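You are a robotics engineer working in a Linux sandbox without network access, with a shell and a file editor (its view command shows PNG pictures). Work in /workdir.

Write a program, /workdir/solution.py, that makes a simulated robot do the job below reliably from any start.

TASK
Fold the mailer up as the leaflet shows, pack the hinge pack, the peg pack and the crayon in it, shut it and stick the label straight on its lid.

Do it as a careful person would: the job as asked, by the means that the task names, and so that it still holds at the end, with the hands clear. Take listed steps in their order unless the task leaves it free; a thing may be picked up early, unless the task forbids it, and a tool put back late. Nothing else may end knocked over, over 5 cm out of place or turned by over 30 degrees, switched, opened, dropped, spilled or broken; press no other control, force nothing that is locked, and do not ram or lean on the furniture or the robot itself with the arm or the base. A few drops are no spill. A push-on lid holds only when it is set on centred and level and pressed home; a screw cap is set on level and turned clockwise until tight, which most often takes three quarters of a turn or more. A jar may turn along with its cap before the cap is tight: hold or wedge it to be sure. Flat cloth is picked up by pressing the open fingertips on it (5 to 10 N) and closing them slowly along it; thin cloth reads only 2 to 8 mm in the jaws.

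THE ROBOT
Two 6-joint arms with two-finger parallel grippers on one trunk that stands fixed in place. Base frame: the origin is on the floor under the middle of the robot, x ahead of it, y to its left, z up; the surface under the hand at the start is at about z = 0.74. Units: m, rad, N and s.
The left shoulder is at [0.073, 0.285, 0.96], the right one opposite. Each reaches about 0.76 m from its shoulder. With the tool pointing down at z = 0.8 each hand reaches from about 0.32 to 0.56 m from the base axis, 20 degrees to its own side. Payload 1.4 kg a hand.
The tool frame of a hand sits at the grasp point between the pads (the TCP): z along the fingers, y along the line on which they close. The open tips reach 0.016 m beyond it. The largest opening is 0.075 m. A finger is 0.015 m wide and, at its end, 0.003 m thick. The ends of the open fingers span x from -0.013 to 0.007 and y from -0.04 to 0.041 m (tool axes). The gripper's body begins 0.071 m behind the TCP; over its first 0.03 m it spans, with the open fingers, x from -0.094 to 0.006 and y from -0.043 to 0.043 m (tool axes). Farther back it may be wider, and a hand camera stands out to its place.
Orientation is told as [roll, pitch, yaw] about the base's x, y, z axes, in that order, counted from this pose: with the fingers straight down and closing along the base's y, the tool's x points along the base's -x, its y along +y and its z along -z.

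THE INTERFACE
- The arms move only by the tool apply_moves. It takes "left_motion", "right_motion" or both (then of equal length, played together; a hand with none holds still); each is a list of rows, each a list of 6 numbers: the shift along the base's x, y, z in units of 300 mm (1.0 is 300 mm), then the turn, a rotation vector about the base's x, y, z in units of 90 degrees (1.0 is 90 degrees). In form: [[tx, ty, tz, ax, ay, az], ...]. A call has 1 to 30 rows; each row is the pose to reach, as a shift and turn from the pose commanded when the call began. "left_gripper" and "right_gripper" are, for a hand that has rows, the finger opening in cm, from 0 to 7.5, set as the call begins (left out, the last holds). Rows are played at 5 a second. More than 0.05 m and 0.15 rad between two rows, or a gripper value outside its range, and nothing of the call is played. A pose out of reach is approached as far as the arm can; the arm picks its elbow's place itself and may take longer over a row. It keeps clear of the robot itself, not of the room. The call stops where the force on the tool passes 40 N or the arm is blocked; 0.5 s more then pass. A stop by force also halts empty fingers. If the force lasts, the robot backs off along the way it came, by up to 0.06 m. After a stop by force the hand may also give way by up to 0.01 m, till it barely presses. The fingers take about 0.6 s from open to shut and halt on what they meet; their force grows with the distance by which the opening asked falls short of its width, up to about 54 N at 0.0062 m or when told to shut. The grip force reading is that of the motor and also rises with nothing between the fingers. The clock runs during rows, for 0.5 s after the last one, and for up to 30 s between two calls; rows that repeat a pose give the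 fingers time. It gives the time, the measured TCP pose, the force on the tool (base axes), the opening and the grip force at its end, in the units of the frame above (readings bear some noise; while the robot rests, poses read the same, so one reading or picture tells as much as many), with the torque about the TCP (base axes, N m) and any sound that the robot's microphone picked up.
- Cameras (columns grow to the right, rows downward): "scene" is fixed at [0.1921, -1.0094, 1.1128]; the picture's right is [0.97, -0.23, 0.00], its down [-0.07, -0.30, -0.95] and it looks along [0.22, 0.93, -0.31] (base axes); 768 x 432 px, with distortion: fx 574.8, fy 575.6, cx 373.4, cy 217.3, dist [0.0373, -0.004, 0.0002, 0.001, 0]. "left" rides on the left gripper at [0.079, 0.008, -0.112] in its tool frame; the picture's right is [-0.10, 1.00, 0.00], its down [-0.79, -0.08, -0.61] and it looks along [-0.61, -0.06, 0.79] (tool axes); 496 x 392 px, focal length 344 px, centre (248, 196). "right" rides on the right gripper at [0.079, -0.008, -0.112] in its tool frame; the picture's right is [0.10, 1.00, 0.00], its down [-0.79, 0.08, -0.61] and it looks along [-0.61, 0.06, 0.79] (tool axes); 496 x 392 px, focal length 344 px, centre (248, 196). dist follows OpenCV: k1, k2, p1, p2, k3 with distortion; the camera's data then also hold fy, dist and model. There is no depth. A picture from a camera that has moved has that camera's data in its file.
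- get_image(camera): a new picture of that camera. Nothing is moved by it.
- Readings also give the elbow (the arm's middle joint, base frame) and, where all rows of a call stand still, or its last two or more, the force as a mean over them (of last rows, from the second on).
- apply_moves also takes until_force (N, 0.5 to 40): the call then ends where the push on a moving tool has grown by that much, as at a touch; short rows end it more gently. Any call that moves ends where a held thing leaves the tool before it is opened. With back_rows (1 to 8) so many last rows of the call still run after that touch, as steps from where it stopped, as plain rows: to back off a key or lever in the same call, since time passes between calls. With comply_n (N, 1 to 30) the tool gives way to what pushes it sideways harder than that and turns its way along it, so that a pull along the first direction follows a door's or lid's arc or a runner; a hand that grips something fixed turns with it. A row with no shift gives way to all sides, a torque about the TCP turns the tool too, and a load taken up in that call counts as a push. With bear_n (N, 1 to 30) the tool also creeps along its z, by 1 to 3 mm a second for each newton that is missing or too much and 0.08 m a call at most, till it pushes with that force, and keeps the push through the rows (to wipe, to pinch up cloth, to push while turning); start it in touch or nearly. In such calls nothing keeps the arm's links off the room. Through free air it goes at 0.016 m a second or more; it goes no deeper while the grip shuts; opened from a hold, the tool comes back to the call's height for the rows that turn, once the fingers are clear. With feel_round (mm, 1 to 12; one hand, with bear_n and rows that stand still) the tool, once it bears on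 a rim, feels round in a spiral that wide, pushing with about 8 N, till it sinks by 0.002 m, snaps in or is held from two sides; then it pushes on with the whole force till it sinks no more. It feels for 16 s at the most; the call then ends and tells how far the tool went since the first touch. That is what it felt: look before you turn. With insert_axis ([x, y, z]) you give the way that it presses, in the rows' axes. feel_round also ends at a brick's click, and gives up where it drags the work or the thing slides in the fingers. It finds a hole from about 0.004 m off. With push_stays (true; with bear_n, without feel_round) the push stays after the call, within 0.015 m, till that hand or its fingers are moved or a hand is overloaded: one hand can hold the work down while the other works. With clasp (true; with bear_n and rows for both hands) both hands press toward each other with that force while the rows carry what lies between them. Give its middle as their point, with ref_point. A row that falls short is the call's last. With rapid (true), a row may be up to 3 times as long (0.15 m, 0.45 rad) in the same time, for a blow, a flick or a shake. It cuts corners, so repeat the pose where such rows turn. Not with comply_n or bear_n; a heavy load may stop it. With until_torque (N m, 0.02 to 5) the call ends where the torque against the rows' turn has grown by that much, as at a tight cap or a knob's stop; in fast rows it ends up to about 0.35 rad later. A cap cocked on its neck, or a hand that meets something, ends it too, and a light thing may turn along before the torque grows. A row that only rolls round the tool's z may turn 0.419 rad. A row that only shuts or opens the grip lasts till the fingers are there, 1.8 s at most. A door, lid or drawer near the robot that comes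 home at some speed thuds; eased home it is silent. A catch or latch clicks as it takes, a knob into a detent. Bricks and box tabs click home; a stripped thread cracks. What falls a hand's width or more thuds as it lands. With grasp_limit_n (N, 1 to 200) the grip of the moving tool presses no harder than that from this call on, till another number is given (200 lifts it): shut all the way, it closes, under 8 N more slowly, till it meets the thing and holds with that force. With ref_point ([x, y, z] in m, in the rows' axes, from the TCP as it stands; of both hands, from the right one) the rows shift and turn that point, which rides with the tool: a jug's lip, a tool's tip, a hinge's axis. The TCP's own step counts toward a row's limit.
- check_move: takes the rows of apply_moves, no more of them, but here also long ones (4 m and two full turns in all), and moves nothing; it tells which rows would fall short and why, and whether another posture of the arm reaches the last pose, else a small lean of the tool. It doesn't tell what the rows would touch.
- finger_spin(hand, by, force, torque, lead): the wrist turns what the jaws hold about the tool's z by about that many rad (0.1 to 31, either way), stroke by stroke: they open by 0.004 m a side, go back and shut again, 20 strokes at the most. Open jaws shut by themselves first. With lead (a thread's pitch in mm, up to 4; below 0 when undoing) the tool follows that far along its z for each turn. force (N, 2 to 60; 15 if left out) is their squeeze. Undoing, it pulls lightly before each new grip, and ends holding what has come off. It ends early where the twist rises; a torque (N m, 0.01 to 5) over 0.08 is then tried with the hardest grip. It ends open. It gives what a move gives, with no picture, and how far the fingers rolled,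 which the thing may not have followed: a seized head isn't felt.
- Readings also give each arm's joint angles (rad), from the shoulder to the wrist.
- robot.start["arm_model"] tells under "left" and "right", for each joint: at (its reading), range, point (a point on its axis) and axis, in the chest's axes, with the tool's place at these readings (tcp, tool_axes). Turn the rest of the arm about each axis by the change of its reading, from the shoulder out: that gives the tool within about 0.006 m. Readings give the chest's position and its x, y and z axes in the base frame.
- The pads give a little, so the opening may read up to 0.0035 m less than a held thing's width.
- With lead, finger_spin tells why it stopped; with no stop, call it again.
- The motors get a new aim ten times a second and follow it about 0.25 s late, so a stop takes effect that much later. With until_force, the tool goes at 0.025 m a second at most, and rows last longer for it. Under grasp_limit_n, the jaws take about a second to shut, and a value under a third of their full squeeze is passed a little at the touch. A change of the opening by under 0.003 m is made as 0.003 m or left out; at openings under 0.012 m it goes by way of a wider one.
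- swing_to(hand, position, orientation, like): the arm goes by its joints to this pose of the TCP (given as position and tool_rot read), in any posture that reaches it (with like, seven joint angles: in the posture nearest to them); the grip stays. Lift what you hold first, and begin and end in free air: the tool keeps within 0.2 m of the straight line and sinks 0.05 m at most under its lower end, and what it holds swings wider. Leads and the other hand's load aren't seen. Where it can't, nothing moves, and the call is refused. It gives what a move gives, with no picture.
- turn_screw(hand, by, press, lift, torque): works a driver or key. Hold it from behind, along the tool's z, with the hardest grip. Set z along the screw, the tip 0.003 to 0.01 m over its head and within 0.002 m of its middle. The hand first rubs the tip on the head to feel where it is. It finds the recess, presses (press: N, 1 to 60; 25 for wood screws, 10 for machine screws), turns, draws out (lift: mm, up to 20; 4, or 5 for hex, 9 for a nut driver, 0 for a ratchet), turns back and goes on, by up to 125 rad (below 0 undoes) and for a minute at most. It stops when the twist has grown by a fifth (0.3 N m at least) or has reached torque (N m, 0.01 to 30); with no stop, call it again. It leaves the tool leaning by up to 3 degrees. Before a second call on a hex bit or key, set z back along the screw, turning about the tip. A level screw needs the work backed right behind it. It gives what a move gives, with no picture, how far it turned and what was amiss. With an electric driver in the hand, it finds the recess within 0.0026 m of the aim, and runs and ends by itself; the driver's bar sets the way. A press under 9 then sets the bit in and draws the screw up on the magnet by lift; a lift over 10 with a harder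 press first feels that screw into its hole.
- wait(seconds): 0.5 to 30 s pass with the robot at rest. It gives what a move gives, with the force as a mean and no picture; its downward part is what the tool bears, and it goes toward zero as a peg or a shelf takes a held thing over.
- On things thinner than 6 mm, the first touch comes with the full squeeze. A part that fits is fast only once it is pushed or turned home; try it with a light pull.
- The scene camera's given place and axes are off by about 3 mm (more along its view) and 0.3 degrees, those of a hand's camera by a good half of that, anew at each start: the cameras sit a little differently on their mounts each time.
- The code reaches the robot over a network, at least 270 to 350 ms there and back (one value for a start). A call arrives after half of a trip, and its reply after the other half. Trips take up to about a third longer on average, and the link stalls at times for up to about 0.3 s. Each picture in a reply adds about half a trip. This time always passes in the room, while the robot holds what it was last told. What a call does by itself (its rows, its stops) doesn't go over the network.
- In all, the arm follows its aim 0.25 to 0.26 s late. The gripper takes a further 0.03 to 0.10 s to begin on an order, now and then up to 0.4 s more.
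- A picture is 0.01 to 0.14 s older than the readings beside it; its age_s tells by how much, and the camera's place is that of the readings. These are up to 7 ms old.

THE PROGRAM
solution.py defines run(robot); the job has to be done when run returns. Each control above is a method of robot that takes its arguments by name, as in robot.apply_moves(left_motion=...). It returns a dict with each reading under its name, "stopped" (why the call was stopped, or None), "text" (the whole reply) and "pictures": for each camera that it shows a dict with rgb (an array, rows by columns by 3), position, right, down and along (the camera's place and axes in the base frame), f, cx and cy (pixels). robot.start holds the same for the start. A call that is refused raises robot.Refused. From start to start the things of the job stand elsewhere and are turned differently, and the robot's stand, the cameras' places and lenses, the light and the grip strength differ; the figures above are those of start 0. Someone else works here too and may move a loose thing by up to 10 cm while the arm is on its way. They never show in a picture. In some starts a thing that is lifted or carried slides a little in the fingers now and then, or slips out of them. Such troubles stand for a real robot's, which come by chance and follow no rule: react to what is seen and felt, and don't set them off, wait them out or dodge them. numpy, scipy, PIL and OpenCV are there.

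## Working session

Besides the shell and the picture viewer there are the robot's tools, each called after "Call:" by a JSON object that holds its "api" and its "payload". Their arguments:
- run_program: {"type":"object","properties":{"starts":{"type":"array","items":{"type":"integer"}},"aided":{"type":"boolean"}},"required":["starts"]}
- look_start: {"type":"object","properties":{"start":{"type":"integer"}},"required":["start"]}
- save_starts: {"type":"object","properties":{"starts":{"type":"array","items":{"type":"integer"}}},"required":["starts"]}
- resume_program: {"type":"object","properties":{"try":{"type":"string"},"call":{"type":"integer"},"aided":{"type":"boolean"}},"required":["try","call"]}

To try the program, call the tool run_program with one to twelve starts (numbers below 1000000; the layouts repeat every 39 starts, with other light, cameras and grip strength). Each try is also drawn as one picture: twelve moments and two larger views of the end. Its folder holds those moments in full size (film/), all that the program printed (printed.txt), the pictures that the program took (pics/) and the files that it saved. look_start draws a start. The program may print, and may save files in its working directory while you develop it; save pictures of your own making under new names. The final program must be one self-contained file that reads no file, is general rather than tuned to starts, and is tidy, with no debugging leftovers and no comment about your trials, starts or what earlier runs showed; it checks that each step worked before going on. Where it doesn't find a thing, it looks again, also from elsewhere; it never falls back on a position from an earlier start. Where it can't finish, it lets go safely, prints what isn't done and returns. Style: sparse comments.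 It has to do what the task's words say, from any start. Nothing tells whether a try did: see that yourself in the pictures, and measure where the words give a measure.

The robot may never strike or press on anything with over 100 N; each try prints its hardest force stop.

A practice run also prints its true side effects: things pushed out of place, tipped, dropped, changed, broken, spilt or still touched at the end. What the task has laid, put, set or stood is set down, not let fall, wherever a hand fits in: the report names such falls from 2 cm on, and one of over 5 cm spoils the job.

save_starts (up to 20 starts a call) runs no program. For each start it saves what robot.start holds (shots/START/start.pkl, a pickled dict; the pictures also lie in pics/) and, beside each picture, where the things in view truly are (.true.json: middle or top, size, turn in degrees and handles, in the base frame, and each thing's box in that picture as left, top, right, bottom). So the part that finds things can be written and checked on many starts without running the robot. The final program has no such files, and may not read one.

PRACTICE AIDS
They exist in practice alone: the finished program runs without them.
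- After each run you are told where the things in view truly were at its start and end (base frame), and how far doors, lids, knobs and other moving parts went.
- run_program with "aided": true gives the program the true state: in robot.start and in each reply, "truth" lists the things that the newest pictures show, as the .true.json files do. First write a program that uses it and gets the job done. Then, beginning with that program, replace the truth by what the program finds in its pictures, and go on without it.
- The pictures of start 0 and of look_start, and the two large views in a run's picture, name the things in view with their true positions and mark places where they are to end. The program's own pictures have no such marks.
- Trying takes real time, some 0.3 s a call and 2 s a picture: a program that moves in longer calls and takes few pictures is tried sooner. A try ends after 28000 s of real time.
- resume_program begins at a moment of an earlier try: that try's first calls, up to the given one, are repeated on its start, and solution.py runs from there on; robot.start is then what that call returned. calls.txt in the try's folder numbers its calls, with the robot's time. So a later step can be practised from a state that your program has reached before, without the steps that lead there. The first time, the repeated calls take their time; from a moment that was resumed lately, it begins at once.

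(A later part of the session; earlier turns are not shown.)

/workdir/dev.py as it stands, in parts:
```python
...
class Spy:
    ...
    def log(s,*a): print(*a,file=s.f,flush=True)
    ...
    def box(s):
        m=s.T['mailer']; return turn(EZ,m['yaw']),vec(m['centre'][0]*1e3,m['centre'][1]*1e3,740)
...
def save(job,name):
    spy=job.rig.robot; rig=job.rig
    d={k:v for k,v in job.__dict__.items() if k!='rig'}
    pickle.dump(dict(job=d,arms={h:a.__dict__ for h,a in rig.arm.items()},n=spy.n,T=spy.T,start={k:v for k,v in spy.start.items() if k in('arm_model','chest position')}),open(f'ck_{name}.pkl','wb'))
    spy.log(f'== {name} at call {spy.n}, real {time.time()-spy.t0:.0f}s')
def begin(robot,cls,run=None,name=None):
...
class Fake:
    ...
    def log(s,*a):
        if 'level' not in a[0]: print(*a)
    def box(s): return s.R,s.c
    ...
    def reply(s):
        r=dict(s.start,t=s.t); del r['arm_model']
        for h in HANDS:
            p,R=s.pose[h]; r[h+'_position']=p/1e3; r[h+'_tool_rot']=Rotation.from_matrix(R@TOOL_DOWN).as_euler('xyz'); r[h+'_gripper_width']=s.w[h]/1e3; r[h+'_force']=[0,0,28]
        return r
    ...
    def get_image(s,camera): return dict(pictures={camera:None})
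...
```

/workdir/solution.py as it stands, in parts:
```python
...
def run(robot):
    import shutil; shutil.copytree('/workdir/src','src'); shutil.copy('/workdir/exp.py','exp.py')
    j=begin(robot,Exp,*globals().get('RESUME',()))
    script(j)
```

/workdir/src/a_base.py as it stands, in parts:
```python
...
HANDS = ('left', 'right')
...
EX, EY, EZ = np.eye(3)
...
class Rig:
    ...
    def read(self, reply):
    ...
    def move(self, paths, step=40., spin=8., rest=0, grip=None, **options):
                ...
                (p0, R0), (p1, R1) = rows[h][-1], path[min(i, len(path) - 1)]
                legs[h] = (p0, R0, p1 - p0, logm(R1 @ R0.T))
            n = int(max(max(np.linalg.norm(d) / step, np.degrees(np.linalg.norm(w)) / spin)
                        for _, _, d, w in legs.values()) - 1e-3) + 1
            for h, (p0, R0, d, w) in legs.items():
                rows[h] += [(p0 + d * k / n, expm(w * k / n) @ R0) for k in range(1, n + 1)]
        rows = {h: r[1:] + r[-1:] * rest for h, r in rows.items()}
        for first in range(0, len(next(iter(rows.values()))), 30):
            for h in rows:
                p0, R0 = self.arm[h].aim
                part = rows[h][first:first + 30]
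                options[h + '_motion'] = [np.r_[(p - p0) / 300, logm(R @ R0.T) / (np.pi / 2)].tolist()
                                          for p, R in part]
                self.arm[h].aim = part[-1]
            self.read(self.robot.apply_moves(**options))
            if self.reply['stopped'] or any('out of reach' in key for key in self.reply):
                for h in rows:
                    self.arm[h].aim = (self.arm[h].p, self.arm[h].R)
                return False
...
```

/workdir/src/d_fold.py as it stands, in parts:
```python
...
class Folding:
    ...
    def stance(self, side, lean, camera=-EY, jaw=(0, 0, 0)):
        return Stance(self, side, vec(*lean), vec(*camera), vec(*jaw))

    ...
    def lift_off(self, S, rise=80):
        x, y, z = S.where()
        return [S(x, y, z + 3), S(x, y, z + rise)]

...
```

```bash
cd /workdir && cat src/d_fold.py dev.py; cat exp.py; cat v/exp_full.py
```

```text
class Stance:
    """One hand's attitude at the box. x counts outward on that hand's own side."""

    def __init__(self, job, side, lean, camera, jaw=(0, 0, 0)):
        self.hand = HAND[side]
        self.arm = job.rig.arm[self.hand]
        self.axes, self.origin = job.R * vec(side, 1, 1), job.t
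        self.R = tool_axes(self.axes @ lean, self.axes @ camera)
        across = self.R[:, 1] * np.sign(self.R[:, 1] @ self.axes @ jaw)
        self.reach = TIP + self.R.T @ across * np.linalg.norm(jaw)

    def __call__(self, x, y, z, force=None, offset=(0, 0, 0)):
        """The pose with the fingertip at (x, y, z), pushing with `force` at `offset` from there."""
        tip = self.origin + self.axes @ vec(x, y, z)
        p = tip - self.R @ self.reach
        if force is None:
            return p, self.R
        return self.arm.loaded(p, self.R, self.axes @ force, tip + self.axes @ offset)

    def where(self):
        return self.axes.T @ (self.arm.p + self.arm.R @ self.reach - self.origin)


class Folding:
    def __init__(self, robot):
        self.rig = Rig(robot)
        self.R, self.t = np.eye(3), np.zeros(3)
        self.angles = {}

    def stance(self, side, lean, camera=-EY, jaw=(0, 0, 0)):
        return Stance(self, side, vec(*lean), vec(*camera), vec(*jaw))

    def go(self, tag='', grip=None, **paths):
        options = {k: paths.pop(k) for k in list(paths) if k not in HANDS}
        self.rig.robot.tag = tag
        return self.rig.move(paths, grip=grip, **options)

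    def run(self, stance, path, tag='', grip=None, **options):
        self.rig.robot.tag = tag
        return self.rig.move({stance.hand: path}, grip=None if grip is None else {stance.hand: grip}, **options)

    def park(self, side):
        S = self.stance(side, (.15, -.1, 1))
        x, y, z = S.where()
        return {S.hand: [S(max(x, 150), y, max(z, 110)), S(215, -20, 130)]}

    def easiest(self, side, choices, poses):
        """The first choice whose poses the arm reaches with ease, else the one that it reaches best."""
        return max(choices, key=lambda c: min(self.rig.arm[HAND[side]].slack(*poses(c)), 10))

    def drag(self, spots, centre, yaw):
        """Slides the card with a fingertip of each hand on it."""
        R0, t0, R1, t1 = self.R, self.t, turn(EZ, yaw), vec(*centre, self.t[2])
        spin = np.degrees(logm(R1 @ R0.T)[2])
        n = int(max(abs(spin) / 6, np.linalg.norm(t1 - t0) / 15)) + 1
        tracks, stances = {}, {}
        for side, spot in spots.items():
            tracks[side] = [t0 + (t1 - t0) * k / n + turn(EZ, spin * k / n) @ R0 @ spot for k in range(n + 1)]
        self.R, self.t = turn(EZ, -90), t0 * EZ
        for side in spots:
            tracks[side] = [self.R.T @ (p - self.t) * vec(side, 1, 1) for p in tracks[side]]
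            pitch = self.easiest(side, (0, -.2, -.4, -.6, -.9), lambda c: [
                self.stance(side, (.3, c, 1))(*p, -5 * EZ) for p in tracks[side]])
            stances[side] = self.stance(side, (.3, pitch, 1))

        def both(path, tag, **options):
            self.go(tag, **{S.hand: path(S, tracks[side]) for side, S in stances.items()}, **options)

        both(lambda S, track: [S(*track[0] + 60 * EZ)], 'over', grip={'left': 0, 'right': 0})
        both(lambda S, track: [S(*track[0] + 12 * EZ), S(*track[0] + CARD * EZ, -6 * EZ)], 'press', step=20)
        start = {S: S.where() for S in stances.values()}
        both(lambda S, track: [S(*p + CARD * EZ, -6 * EZ) for p in track], 'drag', rest=1)
        lag = {S: (tracks[side][-1] - tracks[side][0] - S.where() + start[S]) * vec(1, 1, 0) for side, S in stances.items()}
        both(lambda S, track: [S(*track[-1] + CARD * EZ + lag[S], -6 * EZ)], 'drag', step=10, rest=1)
        both(lambda S, track: self.lift_off(S, 60), 'off', step=20)
        self.R, self.t = R1, t1

    def thumb(self, side, crease, out, length, camera, angle, slants):
        """Starts a flat flap: one tip holds the card down behind the crease, the other pad presses on the flap's
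        edge, and the hand rolls over the first."""
        opening = min(75, length + 20)
        seat = crease - out * (opening - length) / 2 + CARD * EZ

        def rolled(slant, a, width=opening):
            up = unit(EZ + slant * np.cross(out, EZ))
            return self.stance(side, up * cos(a) - out * sin(a), camera, -out * width / 2)

        slant = self.easiest(side, slants, lambda c: [rolled(c, a)(*seat, -28 * EZ) for a in (0, angle)] +
                             [rolled(c, angle)(*seat + 20 * EZ)])
        self.rig.robot.log('   slant', slant)

        def at(*a):
            return rolled(slant, *a)

        level, stride, S = -1., 2.5, at(-1)
        self.run(S, [S(*seat + 70 * EZ)], 'over', grip=opening, grasp_limit_n=200)
        self.run(S, [S(*seat + 10 * EZ), S(*seat)], 'land', step=20)
        way = 0
        for _ in range(8):
            S = at(level)
            self.run(S, S(*seat, -28 * EZ, 20 * out), 'level', step=10, rest=1)
            centre = S.arm.torque @ np.cross(S.axes @ out, EZ) / -S.arm.force[2]
            self.rig.robot.log('   level', level, centre)
            if 2 < centre < 30 or hasattr(self, 'dry'):
                break
            if way * (16 - centre) < 0:
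                stride /= 2
            way = np.clip((16 - centre) / 14, -stride, stride)
            level += way
        self.run(S, S.arm.aim, 'squeeze', grip=length + .5, grasp_limit_n=11)
        width = S.arm.width
        path = [at(level + a, width)(*seat, -30 * EZ) for a in np.linspace(4, angle, 8)]
        self.run(S, path, 'roll', spin=3, rest=4)
        caught = S.arm.width > length + .8
        S = at(level + angle, width)
        self.run(S, [S(*seat + EZ), S(*seat + 15 * EZ), at(0)(*seat + 45 * EZ + 10 * out)], 'off', grip=opening,
                 grasp_limit_n=200, step=20)
        return caught

    def hold_base(self, side, x=36, y=22, camera=-EY, force=28, lean=.55):
        S = self.stance(side, (lean, 0, 1), camera)
        self.run(S, S(x, y, 80), 'over', grip=0)
        self.run(S, [S(x, y, 12), S(x, y, 2), S(x, y, CARD, -force * EZ)], 'hold', step=20)
        return S

    def lift_off(self, S, rise=80):
        x, y, z = S.where()
        return [S(x, y, z + 3), S(x, y, z + rise)]

    def flip(self, side, crease, out, length, camera, lean, opening, angle, moment, slant=0., dwell=0):
        """Gets a pad under the edge of a started flap and pushes the flap over to `angle`."""
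        def at(a):
            return self.stance(side, unit(EZ + slant * np.cross(out, EZ)) * cos(a) + out * sin(a), camera,
                               out * opening / 2)

        def point(u, z):
            return crease + u * out + z * EZ

        S = at(lean)
        self.run(S, S(*point(length + 10, 50)), 'over', grip=opening)
        self.run(S, [S(*point(length + 10, 12)), S(*point(length + 10, -5))], 'land', step=20, rest=1)
        floor = S.where()[2]
        force = moment / length
        path = [S(*point(length + 8, floor + 2)), S(*point(length - 4, floor + 2), -out * (force + 2))]
        for a in (25, 40, 55):
            path.append(S(*point(length * cos(a) - 3, floor + length * sin(a) - 11),
                          -out * (force + 1.5) + EZ * force * cos(a) / 2))
        r = length - 10
        for a in np.linspace(75, angle, 6):
            normal = EZ * cos(a) - out * sin(a)
            S = at(np.interp(a, (75, 130), (lean, 12)))
            path.append(S(*point(r * cos(a), floor + 1.5 + r * sin(a)) - 1.5 * normal, normal * moment / r))
        self.run(S, path, 'fold', step=9, rest=4)
        if dwell:
            self.rig.wait(dwell)
        self.run(S, [S(*point(-15, length)), S(*point(12, length + 18))], 'off', step=20)

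    def front_ear(self, side):
        """Takes a standing ear between the pads and turns it in about its crease."""
        up = vec(0, -sin(8), cos(8))

        def at(a, height=27, roll=None):
            S = self.stance(side, up, -(turn(up, a if roll is None else roll) @ EX))
            return S(*vec(EAR_X, -BASE_Y, 1.5) + turn(up, a) @ EX * 30 + height * up)

        first = self.easiest(side, (5, 12, 20, 28), lambda c: [at(0, 27, c), at(0, 90, c)])
        S = self.stance(side, up)
        self.run(S, at(0, 90, first), 'over', grip=44)
        self.run(S, at(0, 27, first), 'down', step=25)
        self.run(S, at(first), 'pinch', grip=0, grasp_limit_n=20, step=5)
        self.run(S, [at(a) for a in np.linspace(first, 152, 18)[1:]], 'turn', rest=10)
        self.run(S, [at(a) for a in np.linspace(152, 100, 8)[1:]], 'back')
        self.run(S, [at(92), at(92), at(88, 90)], 'off', grip=24, grasp_limit_n=200, step=20)

    def raise_back(self):
        """The left hand swings the back wall up by its ear, stroke by stroke, and keeps hold of it."""
        def at(a, pitch, force=None, rise=0):
            S = self.stance(-1, (0, -sin(pitch), cos(pitch)))
            return S(EAR_X + 1, BASE_Y + 26 * cos(a) - 23 * sin(a), 26 * sin(a) + 23 * cos(a) + rise, force)

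        S, wall = self.stance(-1, (0, 0, 1)), 0.
        while True:
            first = self.easiest(-1, range(int(max(-16, wall - 46)), 30, 3),
                                 lambda c: [at(wall, c), at(wall, c, rise=42)])
            self.rig.robot.log('   first', first, wall)
            top = min(wall + 51 - first, 89.5)
            self.run(S, at(wall, first, rise=42), 'over', grip=32, grasp_limit_n=200)
            self.run(S, at(wall, first), 'down', step=20)
            self.run(S, at(wall, first), 'pinch', grip=0)
            path = [at(a, first + a - wall, vec(0, -2, -4 * sin(a))) for a in np.linspace(wall, top, 8)[1:]]
            self.run(S, path, 'raise', step=9, rest=2 if top > 85 else 14)
            if top > 85:
                break
            rest = .55 * (top - 11.5)
            self.run(S, [at(a, first + a - wall) for a in np.linspace(top, rest + 4, 4)[1:]], 'ease', step=9)
            self.run(S, [S.arm.aim] * 2 + [at(rest, first + rest - wall, rise=42)], 'off', grip=32)
            wall = rest
        self.anchor = at(top, first + top - wall)
        self.run(S, S.arm.loaded(*self.anchor, -10 * EZ, self.anchor[0]), 'press', step=9, rest=2)

    def tilted(self, side, degrees, force):
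        """The holding hand's pose that tips the box up about its edge on that hand's side."""
        (p, R), Q = self.anchor, turn(self.R @ EY, side * degrees)
        pivot = self.t + self.R @ vec(side * BASE_X, 0, 0)
        p = pivot + Q @ (p - pivot)
        return self.rig.arm[HAND[side]].loaded(p, Q @ R, force, p)

    def roll(self, side):
        def at(lean, opening=0):
            return self.stance(side, (np.tan(np.radians(lean)), -.55, 1), jaw=(-opening / 2 - 1e-3, 0, 0))

        y, other = -12, HAND[-side]
        S = at(35)
        self.go('over', grip={S.hand: 0}, **{S.hand: [S(240, y, 70), S(240, y, 12)], other: self.tilted(-side, 9, -11 * EZ)}, step=25)
        self.run(S, [S(200, y, 9, (-3, 0, 0))], 'under', step=10, rest=1)
        path = [S(x, y, z, (-3.5, 0, 1)) for x, z in ((196, 22), (184, 46))]
        self.go('lower', **{S.hand: path, other: self.tilted(-side, 0, -11 * EZ)}, step=8)
        self.run(S, [at(lean)(x, y, z, f) for lean, x, z, f in (
            (32, 160, 74, (-3, 0, 0)), (28, 133, 92, (-2.5, 0, -.5)), (24, 103, 98, (-3, 0, -1)),
            (20, 82, 98, (-4, 0, -2)))], 'up', step=9)
        def on_flap(a, reach, opening, lean, moment=190):
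            along, normal = vec(-sin(a), 0, cos(a)), vec(-cos(a), 0, -sin(a))
            hinge = vec(BASE_X, y, 59.6) + 6.7 * vec(-sin(min(a, 90)), 0, cos(min(a, 90)))
            return at(lean, opening)(*hinge + reach * along - 1.5 * normal, normal * moment / (reach + 5) + along)

        self.run(S, on_flap(45, 22, 46, 15, 140), 'open', grip=46, step=6)
        for a in (70, 90, 105):
            self.run(S, on_flap(a, 17, 46, 10), 'over', step=7)
        for a, reach, opening in ((125, 26, 40), (145, 32, 30), (162, 38, 22)):
            self.run(S, at(4, opening)(91 - reach * sin(a), y, 59 + reach * cos(a), (0, 0, -5)), 'close', grip=opening, step=5)
        self.run(S, at(0, 10)(90.5, y, 16, (0, 0, -4)), 'close', grip=0, step=5)
        self.anchor = at(0, 10)(90.5, y, 16)
# development hooks: exec'd after the src parts
import os, pickle, time, glob
np.set_printoptions(precision=1, suppress=True, linewidth=220)
SHORT = {'front wall':'front','back wall':'back','lid':'lid','tuck flap':'tuck','outer wall':'outer','wall top':'top','inner wall':'inner','lid wing':'wing','front ear':'front ear','back ear':'back ear'}
def tname(n):
    w = n.split()[1:]
    if w[0] in HANDS: return (SHORT[' '.join(w[1:])], -1 if w[0]=='left' else 1)
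    return SHORT[' '.join(w)]
def abbr(k): return k[0].upper() if isinstance(k,str) else ''.join(w[0] for w in k[0].split())+'LR'[k[1]>0]
class Spy:
    """wraps the robot: logs, keeps truth"""
    def __init__(s, robot, n=0):
        s.r=robot; s.start=robot.start; s.Refused=robot.Refused; s.n=n; s.T={}; s.seen=[]; s.tag=''; s.job=None
        s.f=open('log.txt','a'); s.rec=open('rec.pkl','ab'); s.note(robot.start); s.t0=time.time()
    def log(s,*a): print(*a,file=s.f,flush=True)
    def note(s,r):
        t=r.get('truth') or []
        if isinstance(t,dict): t=t['things']
        s.seen=[x['name'] for x in t]
        for x in t: s.T[x['name']]=x
    def angles(s): return {tname(n):x['now'] for n,x in s.T.items() if n.startswith('mailer') and 'now' in x}
    def box(s):
        m=s.T['mailer']; return turn(EZ,m['yaw']),vec(m['centre'][0]*1e3,m['centre'][1]*1e3,740)
    def state(s):
        if 'mailer' not in s.T: return ''
        m=s.T['mailer']
        return ('' if 'mailer' in s.seen else '?')+f"M{m['centre'][0]*1e3:.0f},{m['centre'][1]*1e3:.0f},{m['yaw']:.0f}"+(f"t{m['tilt']}" if m.get('tilt') else '')+' '+' '.join(abbr(tname(n))+('' if n in s.seen else '?')+f"={x['now']:.0f}" for n,x in s.T.items() if n.startswith('mailer') and 'now' in x and abs(x['now'])>1.9)
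    def __getattr__(s,name):
        f=getattr(s.r,name)
        def call(**k):
            r=f(**k); s.n+=1; s.note(r); j=s.job
            d=dict(n=s.n,name=name,tag=s.tag,T=dict(s.T),seen=s.seen,r={x:y for x,y in r.items() if x not in('pictures','text','truth')})
            if j is not None: d['aim']={h:a.aim for h,a in j.rig.arm.items()}; d['box']=(j.R,j.t)
            if name=='get_image':
                pickle.dump(dict(d,pic=r['pictures'][k['camera']],last={x:y for x,y in j.rig.reply.items() if x not in('pictures','text','truth')}),open(f"p{s.n:03d}_{k['camera']}.pkl",'wb'))
                s.log(s.n,'img',k['camera'],s.state())
            else:
                out=[]
                for h in HANDS:
                    if h+'_motion' not in k or j is None: continue
                    R=Rotation.from_euler('xyz',r[h+'_tool_rot']).as_matrix()@TOOL_DOWN; p=np.array(r[h+'_position'])*1e3
                    a=j.rig.arm[h].aim; I=lambda v:','.join(f'{x:.0f}' for x in v)
                    out.append(f"{h[0].upper()}({I(j.R.T@(p+R@TIP-j.t))}) d({I(j.R.T@(p+R@TIP-a[0]-a[1]@TIP))}) F({I(j.R.T@r[h+'_force'])}) g{r[h+'_gripper_width']*1e3:.0f}")
                extra=[f'{x}: {r[x]}'[:160] for x in r if x not in KNOWN and 'allow' not in x and 'mean' not in x]
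                s.log(s.n,s.tag,f"t{r['t']:.0f}",*out,(r['stopped'] or '')[:90],*extra,s.state())
                pickle.dump(d,s.rec); s.rec.flush()
            s.tag=''
            return r
        return call
KNOWN={'stopped','text','t','chest position','chest axes','pictures','truth','arm_model'}|{h+'_'+x for h in HANDS for x in('position','tool_rot','force','wrist_torque','gripper_width','grasp_force','joint angles','elbow')}
def save(job,name):
    spy=job.rig.robot; rig=job.rig
    d={k:v for k,v in job.__dict__.items() if k!='rig'}
    pickle.dump(dict(job=d,arms={h:a.__dict__ for h,a in rig.arm.items()},n=spy.n,T=spy.T,start={k:v for k,v in spy.start.items() if k in('arm_model','chest position')}),open(f'ck_{name}.pkl','wb'))
    spy.log(f'== {name} at call {spy.n}, real {time.time()-spy.t0:.0f}s')
def begin(robot,cls,run=None,name=None):
    if run is None:
        spy=Spy(robot); job=cls(spy); spy.job=job; return job
    c=pickle.load(open(f'/workdir/runs/{run}/ck_{name}.pkl','rb'))
    spy=Spy(robot,c['n']); spy.start=dict(robot.start,**c['start']); spy.T=dict(c['T'],**spy.T)
    job=cls(spy); spy.job=job; job.__dict__.update(c['job'])
    for h,a in job.rig.arm.items(): a.__dict__.update(c['arms'][h])
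    return job

# ---- hand geometry, for the dry run and the viewer
FINGER=np.array([(7,16),(-3,16),(-13,3),(-40,-24),(-60,-40),(-90,-55),(-94,-71),(6,-71)],float)
def thick(z): return np.interp(z,[-71,-65,-5,16],[27,27,6,3])
def boxpts(x0,x1,y0,y1,z0,z1): return np.array([(x,y,z) for x in(x0,x1) for y in(y0,y1) for z in(z0,z1)],float)
def hand_parts(w):
    parts={}
    for sg in(-1,1):
        for nm,idx in (('tip',[0,1,2,-1]),('fin',None)):
            F=np.array([(7,16),(-3,16),(-13,3),(-21,-5),(7,-5)],float) if nm=='tip' else np.array([(7,-5),(-21,-5),(-40,-24),(-60,-40),(-60,-71),(6,-71)],float)
            parts[nm+'-+'[sg>0]]=np.array([(x,sg*min(w/2+t,43),z) for x,z in F for t in(0,thick(z))])
    parts['body']=boxpts(-94,6,-43,43,-101,-60)
    parts['motor']=boxpts(-72,-15,-29,29,-190,-90); parts['wrist']=boxpts(-125,-60,-29,29,-200,-140)
    parts['boom']=boxpts(-15,80,-6,6,-128,-116); parts['cam']=boxpts(74,104,-20,20,-136,-106)
    return parts
def hull_dist(A,B):
    from scipy.optimize import nnls
    M=(A[:,None]-B[None]).reshape(-1,3); W=1e4
    x,_=nnls(np.vstack([M.T,np.full(len(M),W)]),np.r_[0,0,0,W],maxiter=2000); return np.linalg.norm(M.T@x)
def panel_pts(angles,R,t):
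    return {k:(np.c_[np.array(PANELS[k][3],float),np.full(len(PANELS[k][3]),1.5)]@Q.T+u)@R.T+t for k,(Q,u) in fold(angles).items()}
def world_parts(p,R,w): return {k:v@R.T+p for k,v in hand_parts(w).items()}
def near(A,B,lim):
    ca,cb=A.mean(0),B.mean(0)
    if np.linalg.norm(ca-cb)>np.linalg.norm(A-ca,axis=1).max()+np.linalg.norm(B-cb,axis=1).max()+lim: return 99
    return hull_dist(A,B)
PLATFORM=boxpts(-200,163,-450,450,770,858)
def clearance(hands,angles,R,t,lim=8):
    H={h:world_parts(*x) for h,x in hands.items()}; P=panel_pts(angles,R,t); out={}
    for h in H:
        for k,A in H[h].items():
            if A[:,2].min()-740<lim and k[:3] not in('tip',): out[f'{h[0]}.{k}/table']=A[:,2].min()-740
            d=near(A,PLATFORM,20)
            if d<20: out[f'{h[0]}.{k}/platform']=d
            for n,B in P.items():
                if k[:3] in('tip','fin') and B[:,2].max()<745: continue
                d=near(A,B,lim)-1.5
                if d<lim: out[f'{h[0]}.{k}/{abbr(n)}']=d
    if len(H)==2:
        for k,A in H['left'].items():
            for k2,B in H['right'].items():
                d=near(A,B,20)
                if d<20: out[f'l.{k}/r.{k2}']=d
    return out
def draw(hands,angles,R,t,views=((0,0),(90,0),(0,90)),size=300,scale=.55,title=''):
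    from scipy.spatial import ConvexHull
    faces=[(v,(110,160,205) if isinstance(k,str) else (130,190,225)) for k,v in panel_pts(angles,R,t).items()]
    for h,x in hands.items():
        for k,A in world_parts(*x).items():
            c=ConvexHull(A,qhull_options='QJ')
            for sx,e in zip(c.simplices,c.equations): faces.append((A[sx],tuple(int(v*(.65+.35*abs(e[:3]@unit([.3,.5,.8])))) for v in((220,110,110) if h=='left' else (110,190,110)))))
    ims=[]
    for az,el in views:
        Q=R@turn(EZ,az); fwd=Q@vec(0,cos(el),-sin(el)); right=Q@EX; up=np.cross(right,fwd)
        im=np.full((size,size,3),255,np.uint8); c0=t+R@vec(0,20,0 if el>60 else 110)
        for v,col in sorted(faces,key=lambda f:-(f[0]@fwd).mean()+(1e4*-1 if f[0][:,2].max()<744 and el>0 else 0)):
            uv=np.round((np.c_[(v-c0)@right,-(v-c0)@up]*scale+size/2)*8).astype(np.int32)
            cv2.fillPoly(im,[uv],col,cv2.LINE_AA,3)
            if len(v)>3: cv2.polylines(im,[uv],True,(0,0,90),1,cv2.LINE_AA,3)
        ims.append(im)
    im=np.hstack(ims); cv2.putText(im,title,(3,12),0,.45,(0,0,0),1); return im
class Fake:
    class Refused(Exception): pass
    def __init__(s,start,c=(345,0,-90)):
        S=pickle.load(open(f'/workdir/shots/{start}/start.pkl','rb')); s.start=S; s.t=0
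        s.arm={h:Arm(S['arm_model'][h],vec(0,0,960)) for h in HANDS}
        s.pose={h:(np.array(S[h+'_position'])*1e3,Rotation.from_euler('xyz',S[h+'_tool_rot']).as_matrix()@TOOL_DOWN) for h in HANDS}
        s.w={h:75. for h in HANDS}; s.R=turn(EZ,c[2]); s.c=vec(c[0],c[1],740); s.angles={}; s.tag=''; s.ims=[]; s.n=0; s.check=True; s.Tt={}
    def log(s,*a):
        if 'level' not in a[0]: print(*a)
    def box(s): return s.R,s.c
    def state(s): return ""
    def hands(s): return {h:(*s.pose[h],s.w[h]) for h in HANDS}
    def reply(s):
        r=dict(s.start,t=s.t); del r['arm_model']
        for h in HANDS:
            p,R=s.pose[h]; r[h+'_position']=p/1e3; r[h+'_tool_rot']=Rotation.from_matrix(R@TOOL_DOWN).as_euler('xyz'); r[h+'_gripper_width']=s.w[h]/1e3; r[h+'_force']=[0,0,28]
        return r
    def apply_moves(s,**k):
        p0=dict(s.pose); worst={}; marg={}; s.n+=1
        for h in HANDS: s.w[h]=k.get(h+'_gripper',s.w[h]/10)*10
        N=len(k.get('left_motion') or k['right_motion'])
        for i in range(N):
            for h in HANDS:
                if h+'_motion' not in k: continue
                row=np.array(k[h+'_motion'][i]); s.pose[h]=(p0[h][0]+row[:3]*300,expm(row[3:]*np.pi/2)@p0[h][1])
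                marg[h]=min(marg.get(h,9),s.arm[h].inverse(*s.pose[h])[1])
            if s.check:
                for x,d in clearance(s.hands(),s.angles,s.R,s.c).items(): worst[x]=min(worst.get(x,99),d)
        s.t+=N*.2+.85
        print(s.n,s.tag,f't{s.t:.0f}',' '.join(f'{h[0]}:{np.degrees(m):.0f}' for h,m in marg.items()),' '.join(f'{x}={d:.0f}' for x,d in worst.items())); s.tag=''
        return s.reply()
    def wait(s,seconds): s.t+=seconds; return s.reply()
    def get_image(s,camera): return dict(pictures={camera:None})
    def snap(s,title='',**k): s.ims.append(draw(s.hands(),s.angles,s.R,s.c,title=title,**k))
def sheet(ims,out,cols=2):
    ims=list(ims)
    while len(ims)%cols: ims.append(np.full_like(ims[0],255))
    cv2.imwrite(out,np.vstack([np.hstack(ims[i:i+cols]) for i in range(0,len(ims),cols)]))
class Exp(Folding): pass
RESUME=('033_start25','right')
def script(j):
    r=j.rig.robot; r.get_image(camera='right'); j.R,j.t=r.box()
    S=j.stance(1,(0,-.55,1)); x,y,z=95,-10,20
    def note(): r.log('    grasp',j.rig.reply['right_grasp_force'],S.arm.width,S.arm.torque)
    for g,lean in ((12,0),(10.5,0),(12,-8),(12,-14)):
        j.run(S,S(x,y,z),'open',grip=17,grasp_limit_n=200,rest=1)
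        j.run(S,S(x,y,40),'up',rest=1)
        T=j.stance(1,(np.tan(np.radians(lean)),-.55,1)); x1=x-lean*.4
        j.run(S,T(x1,y,40),'light',grip=g,rest=3); note()
        for f in (6,14,22):
            j.run(S,T(x1,y,14,-f*EZ),'push',step=9,rest=1); note()
            if S.where()[2]<12: break
        j.run(S,S(x,y,S.where()[2]),'relax',step=15)
    j.run(S,S.arm.aim,'open',grip=30,grasp_limit_n=200,rest=3)
    r.get_image(camera='right')
class Exp(Folding):
    def sync(s,*cams):
        for c in cams: s.rig.robot.get_image(camera=c)
        s.R,s.t=s.rig.robot.box()
RESUME=('022_start25','thumbs')
def script(j):
    j.sync('scene'); r=j.rig.robot
    H=j.hold_base(-1)
    j.flip(1,vec(50,-BASE_Y,0),-EY,WALL,EX,14,50,152,330,-.4,15); j.sync('scene'); j.angles['front']=88
    j.front_ear(1); j.angles['front ear',1]=88
    j.flip(1,vec(EAR_X,78,0),EX,EAR,-EY,22,40,160,90,.15); j.sync('scene'); j.angles['back ear',1]=88
    j.run(H,j.lift_off(H)); j.go('park',**j.park(-1))
    H=j.hold_base(1,26,14)
    j.front_ear(-1); j.angles['front ear',-1]=88
    j.flip(-1,vec(EAR_X,78,0),EX,EAR,-EY,22,40,160,90,.15); j.sync('scene'); j.angles['back ear',-1]=88
    save(j,'ears')
    j.run(H,j.lift_off(H,60)); H=j.hold_base(1,10,-2,EX,24,.8)
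    j.raise_back(); j.angles['back']=86
    j.run(H,j.lift_off(H,70)); j.sync('scene')
    A=j.rig.arm['left']; Q=turn(j.R@EX,88.5-r.angles()['back']); c=j.t+j.R@vec(0,BASE_Y,1.5)
    j.anchor=(c+Q@(j.anchor[0]-c),Q@j.anchor[1])
    j.go('more',left=A.loaded(*j.anchor,-10*EZ,j.anchor[0]),step=6,rest=2); j.sync()
    save(j,'raised')
    j.roll(1); j.sync('right')
    save(j,'right')
    S=j.stance(1,(0,-.55,1))
    j.run(S,S.arm.aim,'open',grip=30,grasp_limit_n=200,rest=3)
_m=Rig.move
def move(s,*a,**k):
    if not _m(s,*a,**k): raise SystemExit('fell short')
    return True
Rig.move=move
```

```bash
cd /workdir && ls runs | tail -8 && ls runs/034_start25 runs/034_start25/pics runs/034_start25/film && cat runs/034_start25/log.txt | cut -c1-260 && cat runs/034_start25/printed.txt | tail -30; cat lg; cat mont.py; cat dry.py; cat show.py
```

```text
027_start25
028_start25
029_start25
030_start25
031_start25
032_start25
033_start25
034_start25
runs/034_start25:
calls.txt
exp.py
film
film.png
log.txt
p107_right.pkl
p134_right.pkl
pics
printed.txt
rec.pkl
solution.py
src

runs/034_start25/film:
00_74s.png
01_86s.png
02_110s.png
03_127s.png
04_144s.png
05_166s.png
06_196s.png
07_219s.png
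08_247s.png
09_276s.png
10_308s.png
11_324s.png

runs/034_start25/pics:
139_right.json
139_right.png
140_right.json
140_right.png
169_right.json
169_right.png
107 img right M382,4,-95 tR=71 iR=109 feL=84 oR=90 beR=90 feR=90 F?=80 beL=93 B?=89
108 open t281 R(95,-9,21) d(-0,1,1) F(1,-1,-0) g17  M380,6,-97 tR=69 iR=100 feL=84 oR=89 beR=89 feR=89 F?=80 beL=95 B?=89
109 up t282 R(96,-11,36) d(1,-1,-4) F(-1,0,-1) g17  M379,6,-97 tR=66 iR=98 feL=84 oR=89 beR=89 feR=89 F?=80 beL=95 B?=89
110 light t284 R(97,-11,35) d(2,-1,-5) F(1,0,-0) g11  M379,6,-97 tR=69 iR=106 feL=84 oR=90 beR=90 feR=90 F?=80 beL=95 B?=89
    grasp 6.0 11.2 [ 120.  -30. -120.]
111 push t286 R(98,-9,17) d(-10,17,19) F(1,-0,5) g11  M379,6,-97 tR=69 iR=110 feL=84 oR=90 beR=90 feR=90 F?=80 beL=95 B?=89
    grasp 3.8 10.9 [ 10.   0. -50.]
112 push t288 R(100,-20,-1) d(-26,28,18) F(-1,0,6) g10  M379,6,-97 tR=72 iR=108 feL=84 oR=90 beR=90 feR=90 F?=80 beL=95 B?=89
    grasp 1.2 10.4 [ 30. -10. -20.]
113 relax t290 R(99,-17,0) d(4,-7,1) F(1,-1,0) g10  M380,6,-97 tR=72 iR=108 feL=84 oR=90 beR=90 feR=90 F?=80 beL=95 B?=89
114 open t291 R(96,-13,17) d(1,-3,-3) F(2,-1,-0) g17  M380,6,-97 tR=72 iR=107 feL=84 oR=90 beR=90 feR=90 F?=80 beL=94 B?=89
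115 up t292 R(96,-13,37) d(1,-3,-3) F(0,0,0) g17  M380,6,-97 tR=72 iR=107 feL=84 oR=90 beR=90 feR=90 F?=80 beL=95 B?=89
116 light t294 R(98,-13,36) d(3,-3,-4) F(1,-0,-1) g10  M380,6,-97 tR=72 iR=107 feL=84 oR=90 beR=90 feR=90 F?=80 beL=95 B?=89
    grasp 0.8 10.4 [ 30.  20. -30.]
117 push t296 R(99,-16,6) d(-9,10,7) F(-2,1,1) g10  M380,6,-97 tR=75 iR=105 feL=84 oR=90 beR=90 feR=90 F?=80 beL=95 B?=89
    grasp 0.5 10.4 [  0. -20. -10.]
118 relax t298 R(98,-15,6) d(3,-5,-0) F(1,-1,0) g10  M380,6,-97 tR=75 iR=105 feL=84 oR=90 beR=90 feR=90 F?=80 beL=95 B?=89
119 open t299 R(95,-11,17) d(-0,-1,-3) F(-1,1,-2) g16  M380,6,-97 tR=75 iR=104 feL=84 oR=90 beR=90 feR=90 F?=80 beL=95 B?=89
120 up t300 R(95,-11,38) d(0,-1,-2) F(1,1,0) g16  M380,6,-97 tR=75 iR=104 feL=84 oR=90 beR=90 feR=90 F?=80 beL=95 B?=89
121 light t302 R(99,-10,41) d(1,-0,1) F(1,0,-1) g12  M380,6,-97 tR=74 iR=105 feL=84 oR=90 beR=90 feR=90 F?=80 beL=95 B?=89
    grasp 1.7 12.0 [60. 10. 10.]
122 push t304 R(101,-8,27) d(-6,16,27) F(3,-3,11) g13  M380,6,-97 tR=78 iR=103 feL=84 oR=90 beR=90 feR=90 F?=80 beL=95 B?=89
    grasp 9.2 13.0 [ 250. -100. -100.]
123 push t306 R(102,-7,13) d(-19,35,30) F(1,-0,11) g13  M380,6,-97 tR=78 iR=102 feL=84 oR=90 beR=90 feR=90 F?=80 beL=95 B?=89
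    grasp 8.2 13.0 [ 310. -130. -120.]
124 push t308 R(103,-11,0) d(-32,51,32) F(0,3,10) g13  M380,6,-97 tR=78 iR=102 feL=84 oR=90 beR=90 feR=90 F?=80 beL=95 B?=89
    grasp 6.9 12.7 [ 370. -170.  -80.]
125 relax t309 R(99,-2,2) d(4,8,2) F(0,-1,-0) g12 stopped in row 4 (right hand): the held thing left the tool; the commanded pose is now the stopped in row 4 (right hand): the held thing left the tool; the commanded pose is now the measured one M386,6,-96t2 tR
126 open t311 R(96,-14,16) d(1,-4,-4) F(-1,1,-0) g17  M386,6,-96t2 tR=77 iR=102 feL=84 oR=90 beR=90 feR=89 F?=80 beL=95 B?=89
127 up t312 R(98,-17,35) d(3,-7,-5) F(1,1,-0) g17  M386,6,-96t2 tR=77 iR=102 feL=84 oR=90 beR=90 feR=89 F?=80 beL=95 B?=89
128 light t314 R(100,-14,39) d(-0,-4,-1) F(1,1,-0) g13  M386,5,-96t2 tR=77 iR=103 feL=84 oR=90 beR=90 feR=90 F?=80 beL=95 B?=89
    grasp 6.1 12.7 [160. -10. -60.]
129 push t316 R(101,-11,30) d(-6,11,29) F(2,-4,14) g14  the right forearm leant on something, up to 4 N:  M385,7,-95 tR=77 iR=103 feL=84 oR=90 beR=90 feR=90 F?=80 beL=93 B?=89
    grasp 10.4 13.5 [250. -80. -10.]
130 push t318 R(102,-10,29) d(-15,28,45) F(1,-3,25) g14  M385,7,-95 tR=78 iR=103 feL=84 oR=90 beR=90 feR=90 F?=80 beL=93 B?=89
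    grasp 12.3 13.799999999999999 [ 210. -170.   10.]
131 push t319 R(105,-12,24) d(-22,43,56) F(2,-5,30) g14  M385,7,-95 tR=78 iR=103 feL=84 oR=90 beR=90 feR=90 F?=80 beL=93 B?=89
    grasp 12.8 14.0 [ 210. -250.   60.]
132 relax t322 R(98,-15,23) d(3,-5,-1) F(1,-0,-1) g12 stopped in row 6 (right hand): the held thing left the tool; the commanded pose is now the stopped in row 6 (right hand): the held thing left the tool; the commanded pose is now the measured one M385,6,-95 
133 open t324 R(98,-16,23) d(-0,-0,0) F(-0,-1,-1) g30  M385,6,-95 tR=74 iR=105 feL=84 oR=90 beR=90 feR=90 F?=80 beL=93 B?=89
134 img right M385,6,-95 tR=74 iR=105 feL=84 oR=90 beR=90 feR=90 F?=80 beL=93 B?=89
#!/bin/bash
# lg run [from line] [cols]
for d in /workdir/runs/$1*; do echo $d; tail -n +${2:-1} $d/log.txt | cut -c1-${3:-220}; done
import sys, cv2, numpy as np
# mont.py out cols scale files...
out=sys.argv[1]; cols=int(sys.argv[2]); s=float(sys.argv[3]); ims=[]
for f in sys.argv[4:]:
    roi=None
    if ':' in f: f,r=f.split(':'); roi=list(map(int,r.split(',')))
    im=cv2.imread(f)
    if roi: im=im[roi[1]:roi[3],roi[0]:roi[2]]
    im=cv2.resize(im,None,fx=s,fy=s,interpolation=cv2.INTER_CUBIC if s>1 else cv2.INTER_AREA)
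    cv2.putText(im,f.split('/')[-1][:-4],(4,14),0,.5,(0,255,255),1); ims.append(im)
H=max(i.shape[0] for i in ims); W=max(i.shape[1] for i in ims)
ims=[cv2.copyMakeBorder(i,0,H-i.shape[0],0,W-i.shape[1],0) for i in ims]
while len(ims)%cols: ims.append(np.zeros((H,W,3),np.uint8))
cv2.imwrite(out,np.vstack([np.hstack(ims[i:i+cols]) for i in range(0,len(ims),cols)]))
import sys; from load import load; load(globals())
exec(open('exp.py').read())
def save(*a): pass
_l=Arm.loaded
def loaded(s,p,R,F,pt):
    m=s.inverse(*_l(s,p,R,F,pt))[1]
    if m<.1: print('   loaded margin',np.degrees(m).round())
    return p,R
Arm.loaded=loaded
f=Fake(36,eval(sys.argv[1]) if len(sys.argv)>1 else (345,0,-90)); j=Exp(f); j.dry=True; f.angles=j.angles; script(j)
if f.ims: sheet(f.ims,'v/a.png')
# show.py run out n1 n2 ... : draw measured hands and true panels at those calls
import sys; from load import load; load(globals(),'ab')
d=sorted(glob.glob(f'/workdir/runs/{sys.argv[1]}*'))[0]; want=list(map(int,sys.argv[3:])); f=open(d+'/rec.pkl','rb'); ims=[]
while True:
    try: x=pickle.load(f)
    except EOFError: break
    if x['n'] not in want: continue
    r=x['r']; m=x['T']['mailer']
    hands={h:(np.array(r[h+'_position'])*1e3,Rotation.from_euler('xyz',r[h+'_tool_rot']).as_matrix()@TOOL_DOWN,r[h+'_gripper_width']*1e3) for h in HANDS}
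    A={tname(n):v['now'] for n,v in x['T'].items() if n.startswith('mailer') and 'now' in v}
    R,t=turn(EZ,m['yaw']),vec(m['centre'][0]*1e3,m['centre'][1]*1e3,740)
    ims.append(draw(hands,A,R,t,title=f"{x['n']} {x['tag']}",size=280,scale=.7)); print(x['n'],{k:round(v) for k,v in clearance(hands,A,R,t,4).items()})
sheet(ims,sys.argv[2])
```

View /workdir/runs/034_start25/film.png

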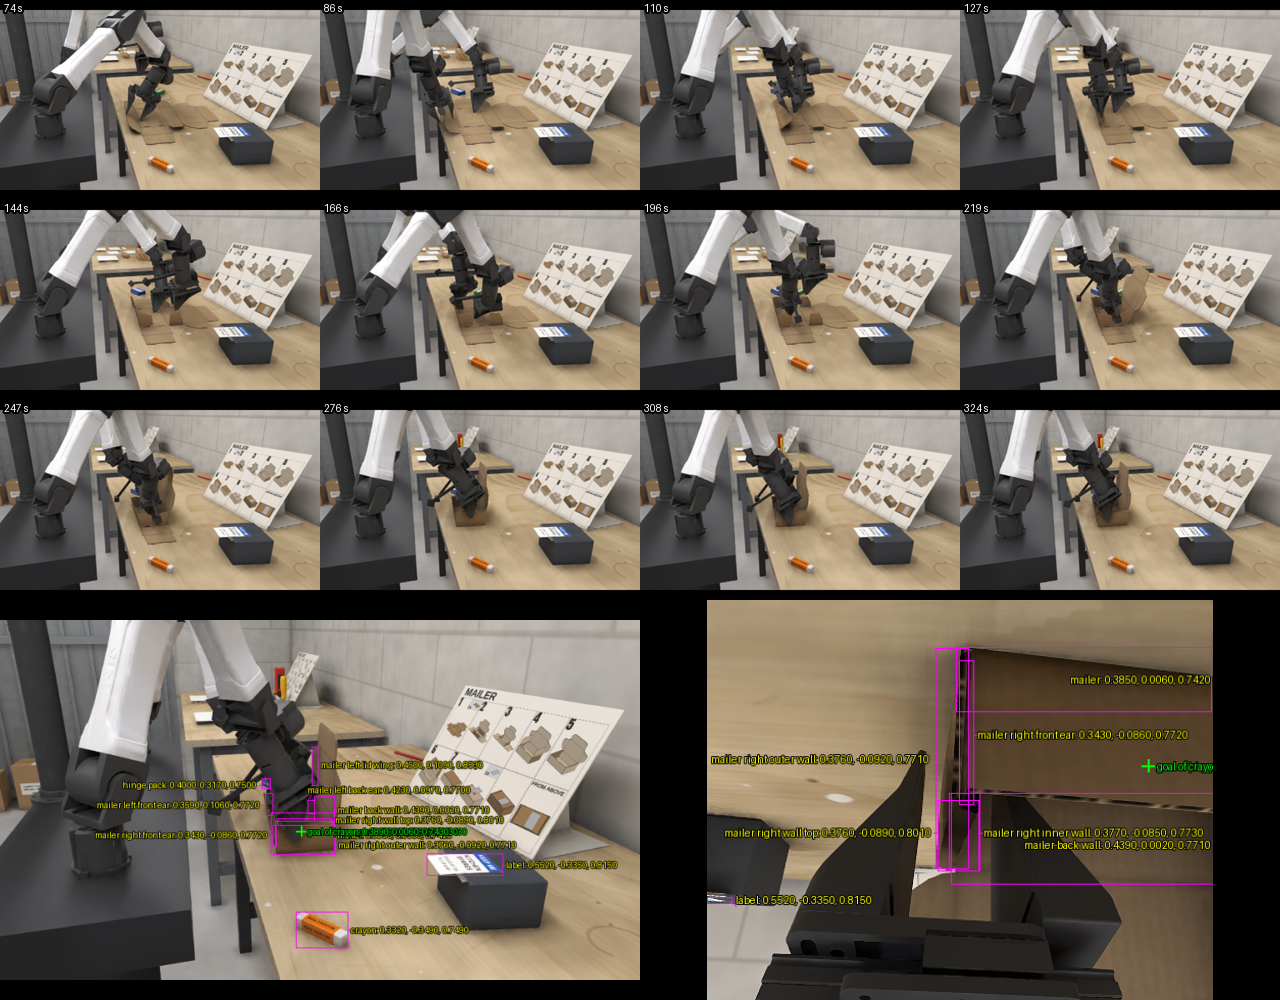

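View /workdir/start0/pics/000_scene.png

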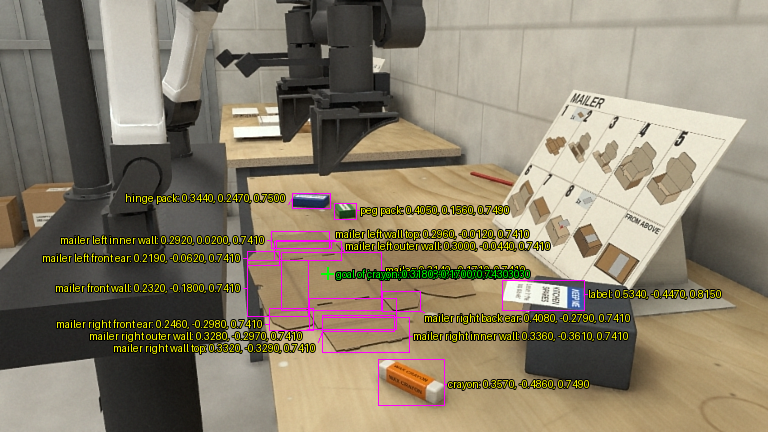

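```bash
cd /workdir && python3 - <<'E'
import re
s=open('src/a_base.py').read()
s=s.replace("""                for h in rows:
                    self.arm[h].aim = (self.arm[h].p, self.arm[h].R)
""","""                for h in HANDS if self.reply['stopped'] else rows:
                    self.arm[h].aim = (self.arm[h].p, self.arm[h].R)
""")
open('src/a_base.py','w').write(s)
s=open('dev.py').read()
s=s.replace("def begin(robot,cls,run=None,name=None):","def begin(robot,cls,run=None,name=None,n=None):")
s=s.replace("""    return job

# ---- hand""","""    if n: spy.n=n; job.rig.read(robot.start); [setattr(a,'aim',(a.p,a.R)) for a in job.rig.arm.values()]
    return job

# ---- hand""")
open('dev.py','w').write(s)
E
tail -3 runs/034_start25/calls.txt; cat > exp.py <<'E'
class Exp(Folding): pass
RESUME=('033_start25','right',134)
def script(j):
    r=j.rig.robot; r.get_image(camera='right'); j.R,j.t=r.box()
    S=j.stance(1,(0,-.45,1)); x,y=94,-8
    j.run(S,S(95,y,85),'up',rest=1)
    j.run(S,S(x,y,72),'shut',grip=0,rest=3)
    j.run(S,S(x,y,60),'land',rest=1,step=6)
    for f in (5,10,16,24):
        j.run(S,S(x,y,61,-f*EZ),'push',step=9,rest=2); r.log(j.rig.reply['text'][-200:] if f==24 else '')
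    j.run(S,j.lift_off(S,50),'off',step=15)
    r.get_image(camera='right')
    save(j,'pressed')
    L=j.stance(-1,(0,-.9,1))
    j.run(L,L.arm.aim,'open',grip=25,grasp_limit_n=200,rest=4)
    r.get_image(camera='scene'); r.get_image(camera='left')
E
```

```text
132 321.6 s apply_moves
133 323.5 s apply_moves
134 323.8 s get_image
```

Call:
{"api": "resume_program", "payload": {"try": "034_start25", "call": 134, "aided": true}}

```text
start 25: the program ran to its end; ended at 344 s after 13 calls; force stops 0; side effects: none; picture: runs/035_start25/film.png
truly, at the start (base frame, m): mailer middle [0.401, -0.025, 0.741], turned -102.0 degrees; hinge pack middle [0.4, 0.317, 0.75], turned -66.0 degrees; mailer inside top [0.405, -0.026, 0.743], turned -102.0 degrees; peg pack middle [0.509, 0.283, 0.749], turned 38.0 degrees; crayon middle [0.332, -0.349, 0.749], turned -53.0 degrees; label middle [0.552, -0.335, 0.815], turned -100.0 degrees; mailer right wall top middle [0.368, -0.182, 0.741], turned to 0.0 degrees (shut 90.0, open 0.0); mailer right inner wall middle [0.361, -0.213, 0.741], turned to 0.0 degrees (shut 90.0, open 0.0); mailer left front ear middle [0.346, 0.108, 0.741], turned to -0.0 degrees (shut 90.0, open 0.0); mailer right outer wall middle [0.375, -0.15, 0.741], turned to -0.0 degrees (shut 90.0, open 0.0); mailer right back ear middle [0.456, -0.158, 0.741], turned to 0.0 degrees (shut 90.0, open 0.0); mailer right front ear middle [0.297, -0.124, 0.741], turned to -0.0 degrees (shut 90.0, open 0.0); mailer left outer wall middle [0.428, 0.099, 0.741], turned to -0.0 degrees (shut 90.0, open 0.0); mailer left wall top middle [0.435, 0.131, 0.741], turned to 0.0 degrees (shut 90.0, open 0.0); mailer front wall middle [0.32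, -0.008, 0.741], turned to 0.0 degrees (shut 90.0, open 0.0); mailer left inner wall middle [0.441, 0.162, 0.741], turned to 0.0 degrees (shut 90.0, open 0.0)
truly, at the end (base frame, m): mailer middle [0.385, 0.005, 0.741], turned -94.0 degrees; hinge pack middle [0.4, 0.317, 0.75], turned -66.0 degrees; mailer inside top [0.389, 0.005, 0.743], turned -94.0 degrees; peg pack middle [0.509, 0.283, 0.749], turned 38.0 degrees; crayon middle [0.332, -0.349, 0.749], turned -53.0 degrees; label middle [0.552, -0.335, 0.815], turned -100.0 degrees; mailer left back ear middle [0.423, 0.099, 0.769], turned to 86.9 degrees (shut 90.0, open 0.0); mailer left front ear middle [0.361, 0.105, 0.77], turned to 83.6 degrees (shut 90.0, open 0.0); mailer left outer wall middle [0.395, 0.132, 0.742], turned to 0.5 degrees (shut 90.0, open 0.0); mailer right wall top middle [0.379, -0.09, 0.799], turned to 92.8 degrees (shut 90.0, open 0.0); mailer left lid wing middle [0.449, 0.109, 0.853], turned to 0.1 degrees (shut 90.0, open 0.0); mailer right lid wing middle [0.434, -0.107, 0.853], turned to 0.1 degrees (shut 90.0, open 0.0); mailer left wall top middle [0.397, 0.165, 0.742], turned to 0.1 degrees (shut 90.0, open 0.0); mailer right front ear middle [0.347, -0.087, 0.77], turned to 89.4 degrees (shut 90.0, open 0.0); mailer right inner wall middle [0.379, -0.086, 0.771], turned to 86.5 degrees (shut 90.0, open 0.0); mailer right outer wall middle [0.378, -0.093, 0.771], turned to 89.5 degrees (shut 90.0, open 0.0)
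truly, parts that move: mailer right wall top turns from 90 (shut) to 0 (open) degrees: 0 at the start, 0 to 94 on the way, 92.8 at the end; mailer right inner wall turns from 90 (shut) to 0 (open) degrees: 0 at the start, 0 to 109.9 on the way, 86.5 at the end; mailer left front ear turns from 90 (shut) to 0 (open) degrees: -0 at the start, -0 to 83.7 on the way, 83.6 at the end; mailer right outer wall turns from 90 (shut) to 0 (open) degrees: -0 at the start, -0 to 90.4 on the way, 89.5 at the end; mailer right back ear turns from 90 (shut) to 0 (open) degrees: 0 at the start, 0 to 0 on the way, 0 at the end; mailer right front ear turns from 90 (shut) to 0 (open) degrees: -0 at the start, -0 to 90.1 on the way, 89.4 at the end; mailer left outer wall turns from 90 (shut) to 0 (open) degrees: -0 at the start, -0 to 0.7 on the way, 0.5 at the end; mailer left wall top turns from 90 (shut) to 0 (open) degrees: 0 at the start, 0 to 0.1 on the way, 0.1 at the end
```

```bash
cd /workdir && ./lg 035 1 300; python3 mont.py v/a.png 2 1 runs/035_start25/pics/*.png
```

```text
/workdir/runs/035_start25
135 img right M385,6,-95 tR=74 iR=105 feL=84 oR=90 beR?=90 feR=90 F=83 beL?=93 B=89
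136 up t326 R(96,-8,82) d(1,-0,-3) F(-1,-0,-1) g30  M385,6,-95 tR=74 iR=105 feL=84 oR=90 beR?=90 feR=90 F?=83 beL?=93 B=89
137 shut t328 R(93,-6,75) d(-1,2,3) F(0,-0,1) g0  M385,6,-95 tR=74 iR=105 feL=84 oR=90 beR?=90 feR=90 F?=83 beL?=93 B=89
138 land t329 R(94,-7,63) d(-0,1,3) F(-0,-0,1) g0  M385,6,-95 tR=74 iR=105 feL=84 oR=90 beR?=90 feR=90 F=83 beL?=93 B=89
139 push t331 R(96,-10,58) d(-7,9,10) F(1,-0,2) g0  M385,6,-95 tR=76 iR=103 feL=84 oR=90 beR?=90 feR=90 F=83 beL?=93 B=89

140 push t333 R(97,-11,57) d(-16,21,21) F(-1,-0,8) g0  heard: click, click M384,6,-95 tR=81 iR=98 feL=84 oR=90 beR?=90 feR=90 F=88 beL?=93 B=89

141 push t335 R(97,-11,56) d(-27,36,33) F(0,-1,14) g0  M384,6,-95 tR=84 iR=97 feL=84 oR=90 beR?=90 feR=90 F=88 beL?=93 B=89

142 push t337 R(99,-12,53) d(-42,55,47) F(-1,-2,23) g0  M384,6,-95 tR=94 iR=86 feL=84 oR=90 beR?=90 feR=90 F=88 beL?=93 B=89
 -0.222, 1.202]
right joints allow a turn about the tool's z of: [1.396, -2.967]
chest position: [-0.0003, 0.0001, 0.9599]
chest axes: [[1.0, 0.0, 0.0003], [0.0, 1.0, -0.0001], [-0.0003, 0.0001, 1.0]]
143 off t340 R(100,-13,99) d(1,-1,-4) F(-0,-0,-1) g0  M385,5,-94 tR=93 iR=86 feL=84 oR=90 beR?=90 feR=89 F?=88 beL?=93 B=89
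144 img right M385,5,-94 tR=93 iR=86 feL=84 oR=90 beR?=90 feR=89 F?=88 beL=92 B=89
== pressed at call 144, real 44s
145 open t343 L(-96,38,25) d(0,-0,-0) F(0,-1,-0) g25  M385,5,-94 tR=93 iR=86 feL=84 oR=90 beR?=90 feR=89 F?=88 beL=87 B=89
146 img scene M385,5,-94 tR=93 iR=86 feL=84 oR=90 beR?=90 feR=89 F?=88 beL=87 B?=89
147 img left M385,5,-94 tR=93 iR=86 feL=84 oR=90 beR?=90 feR=89 F?=88 beL=87 B?=89
```

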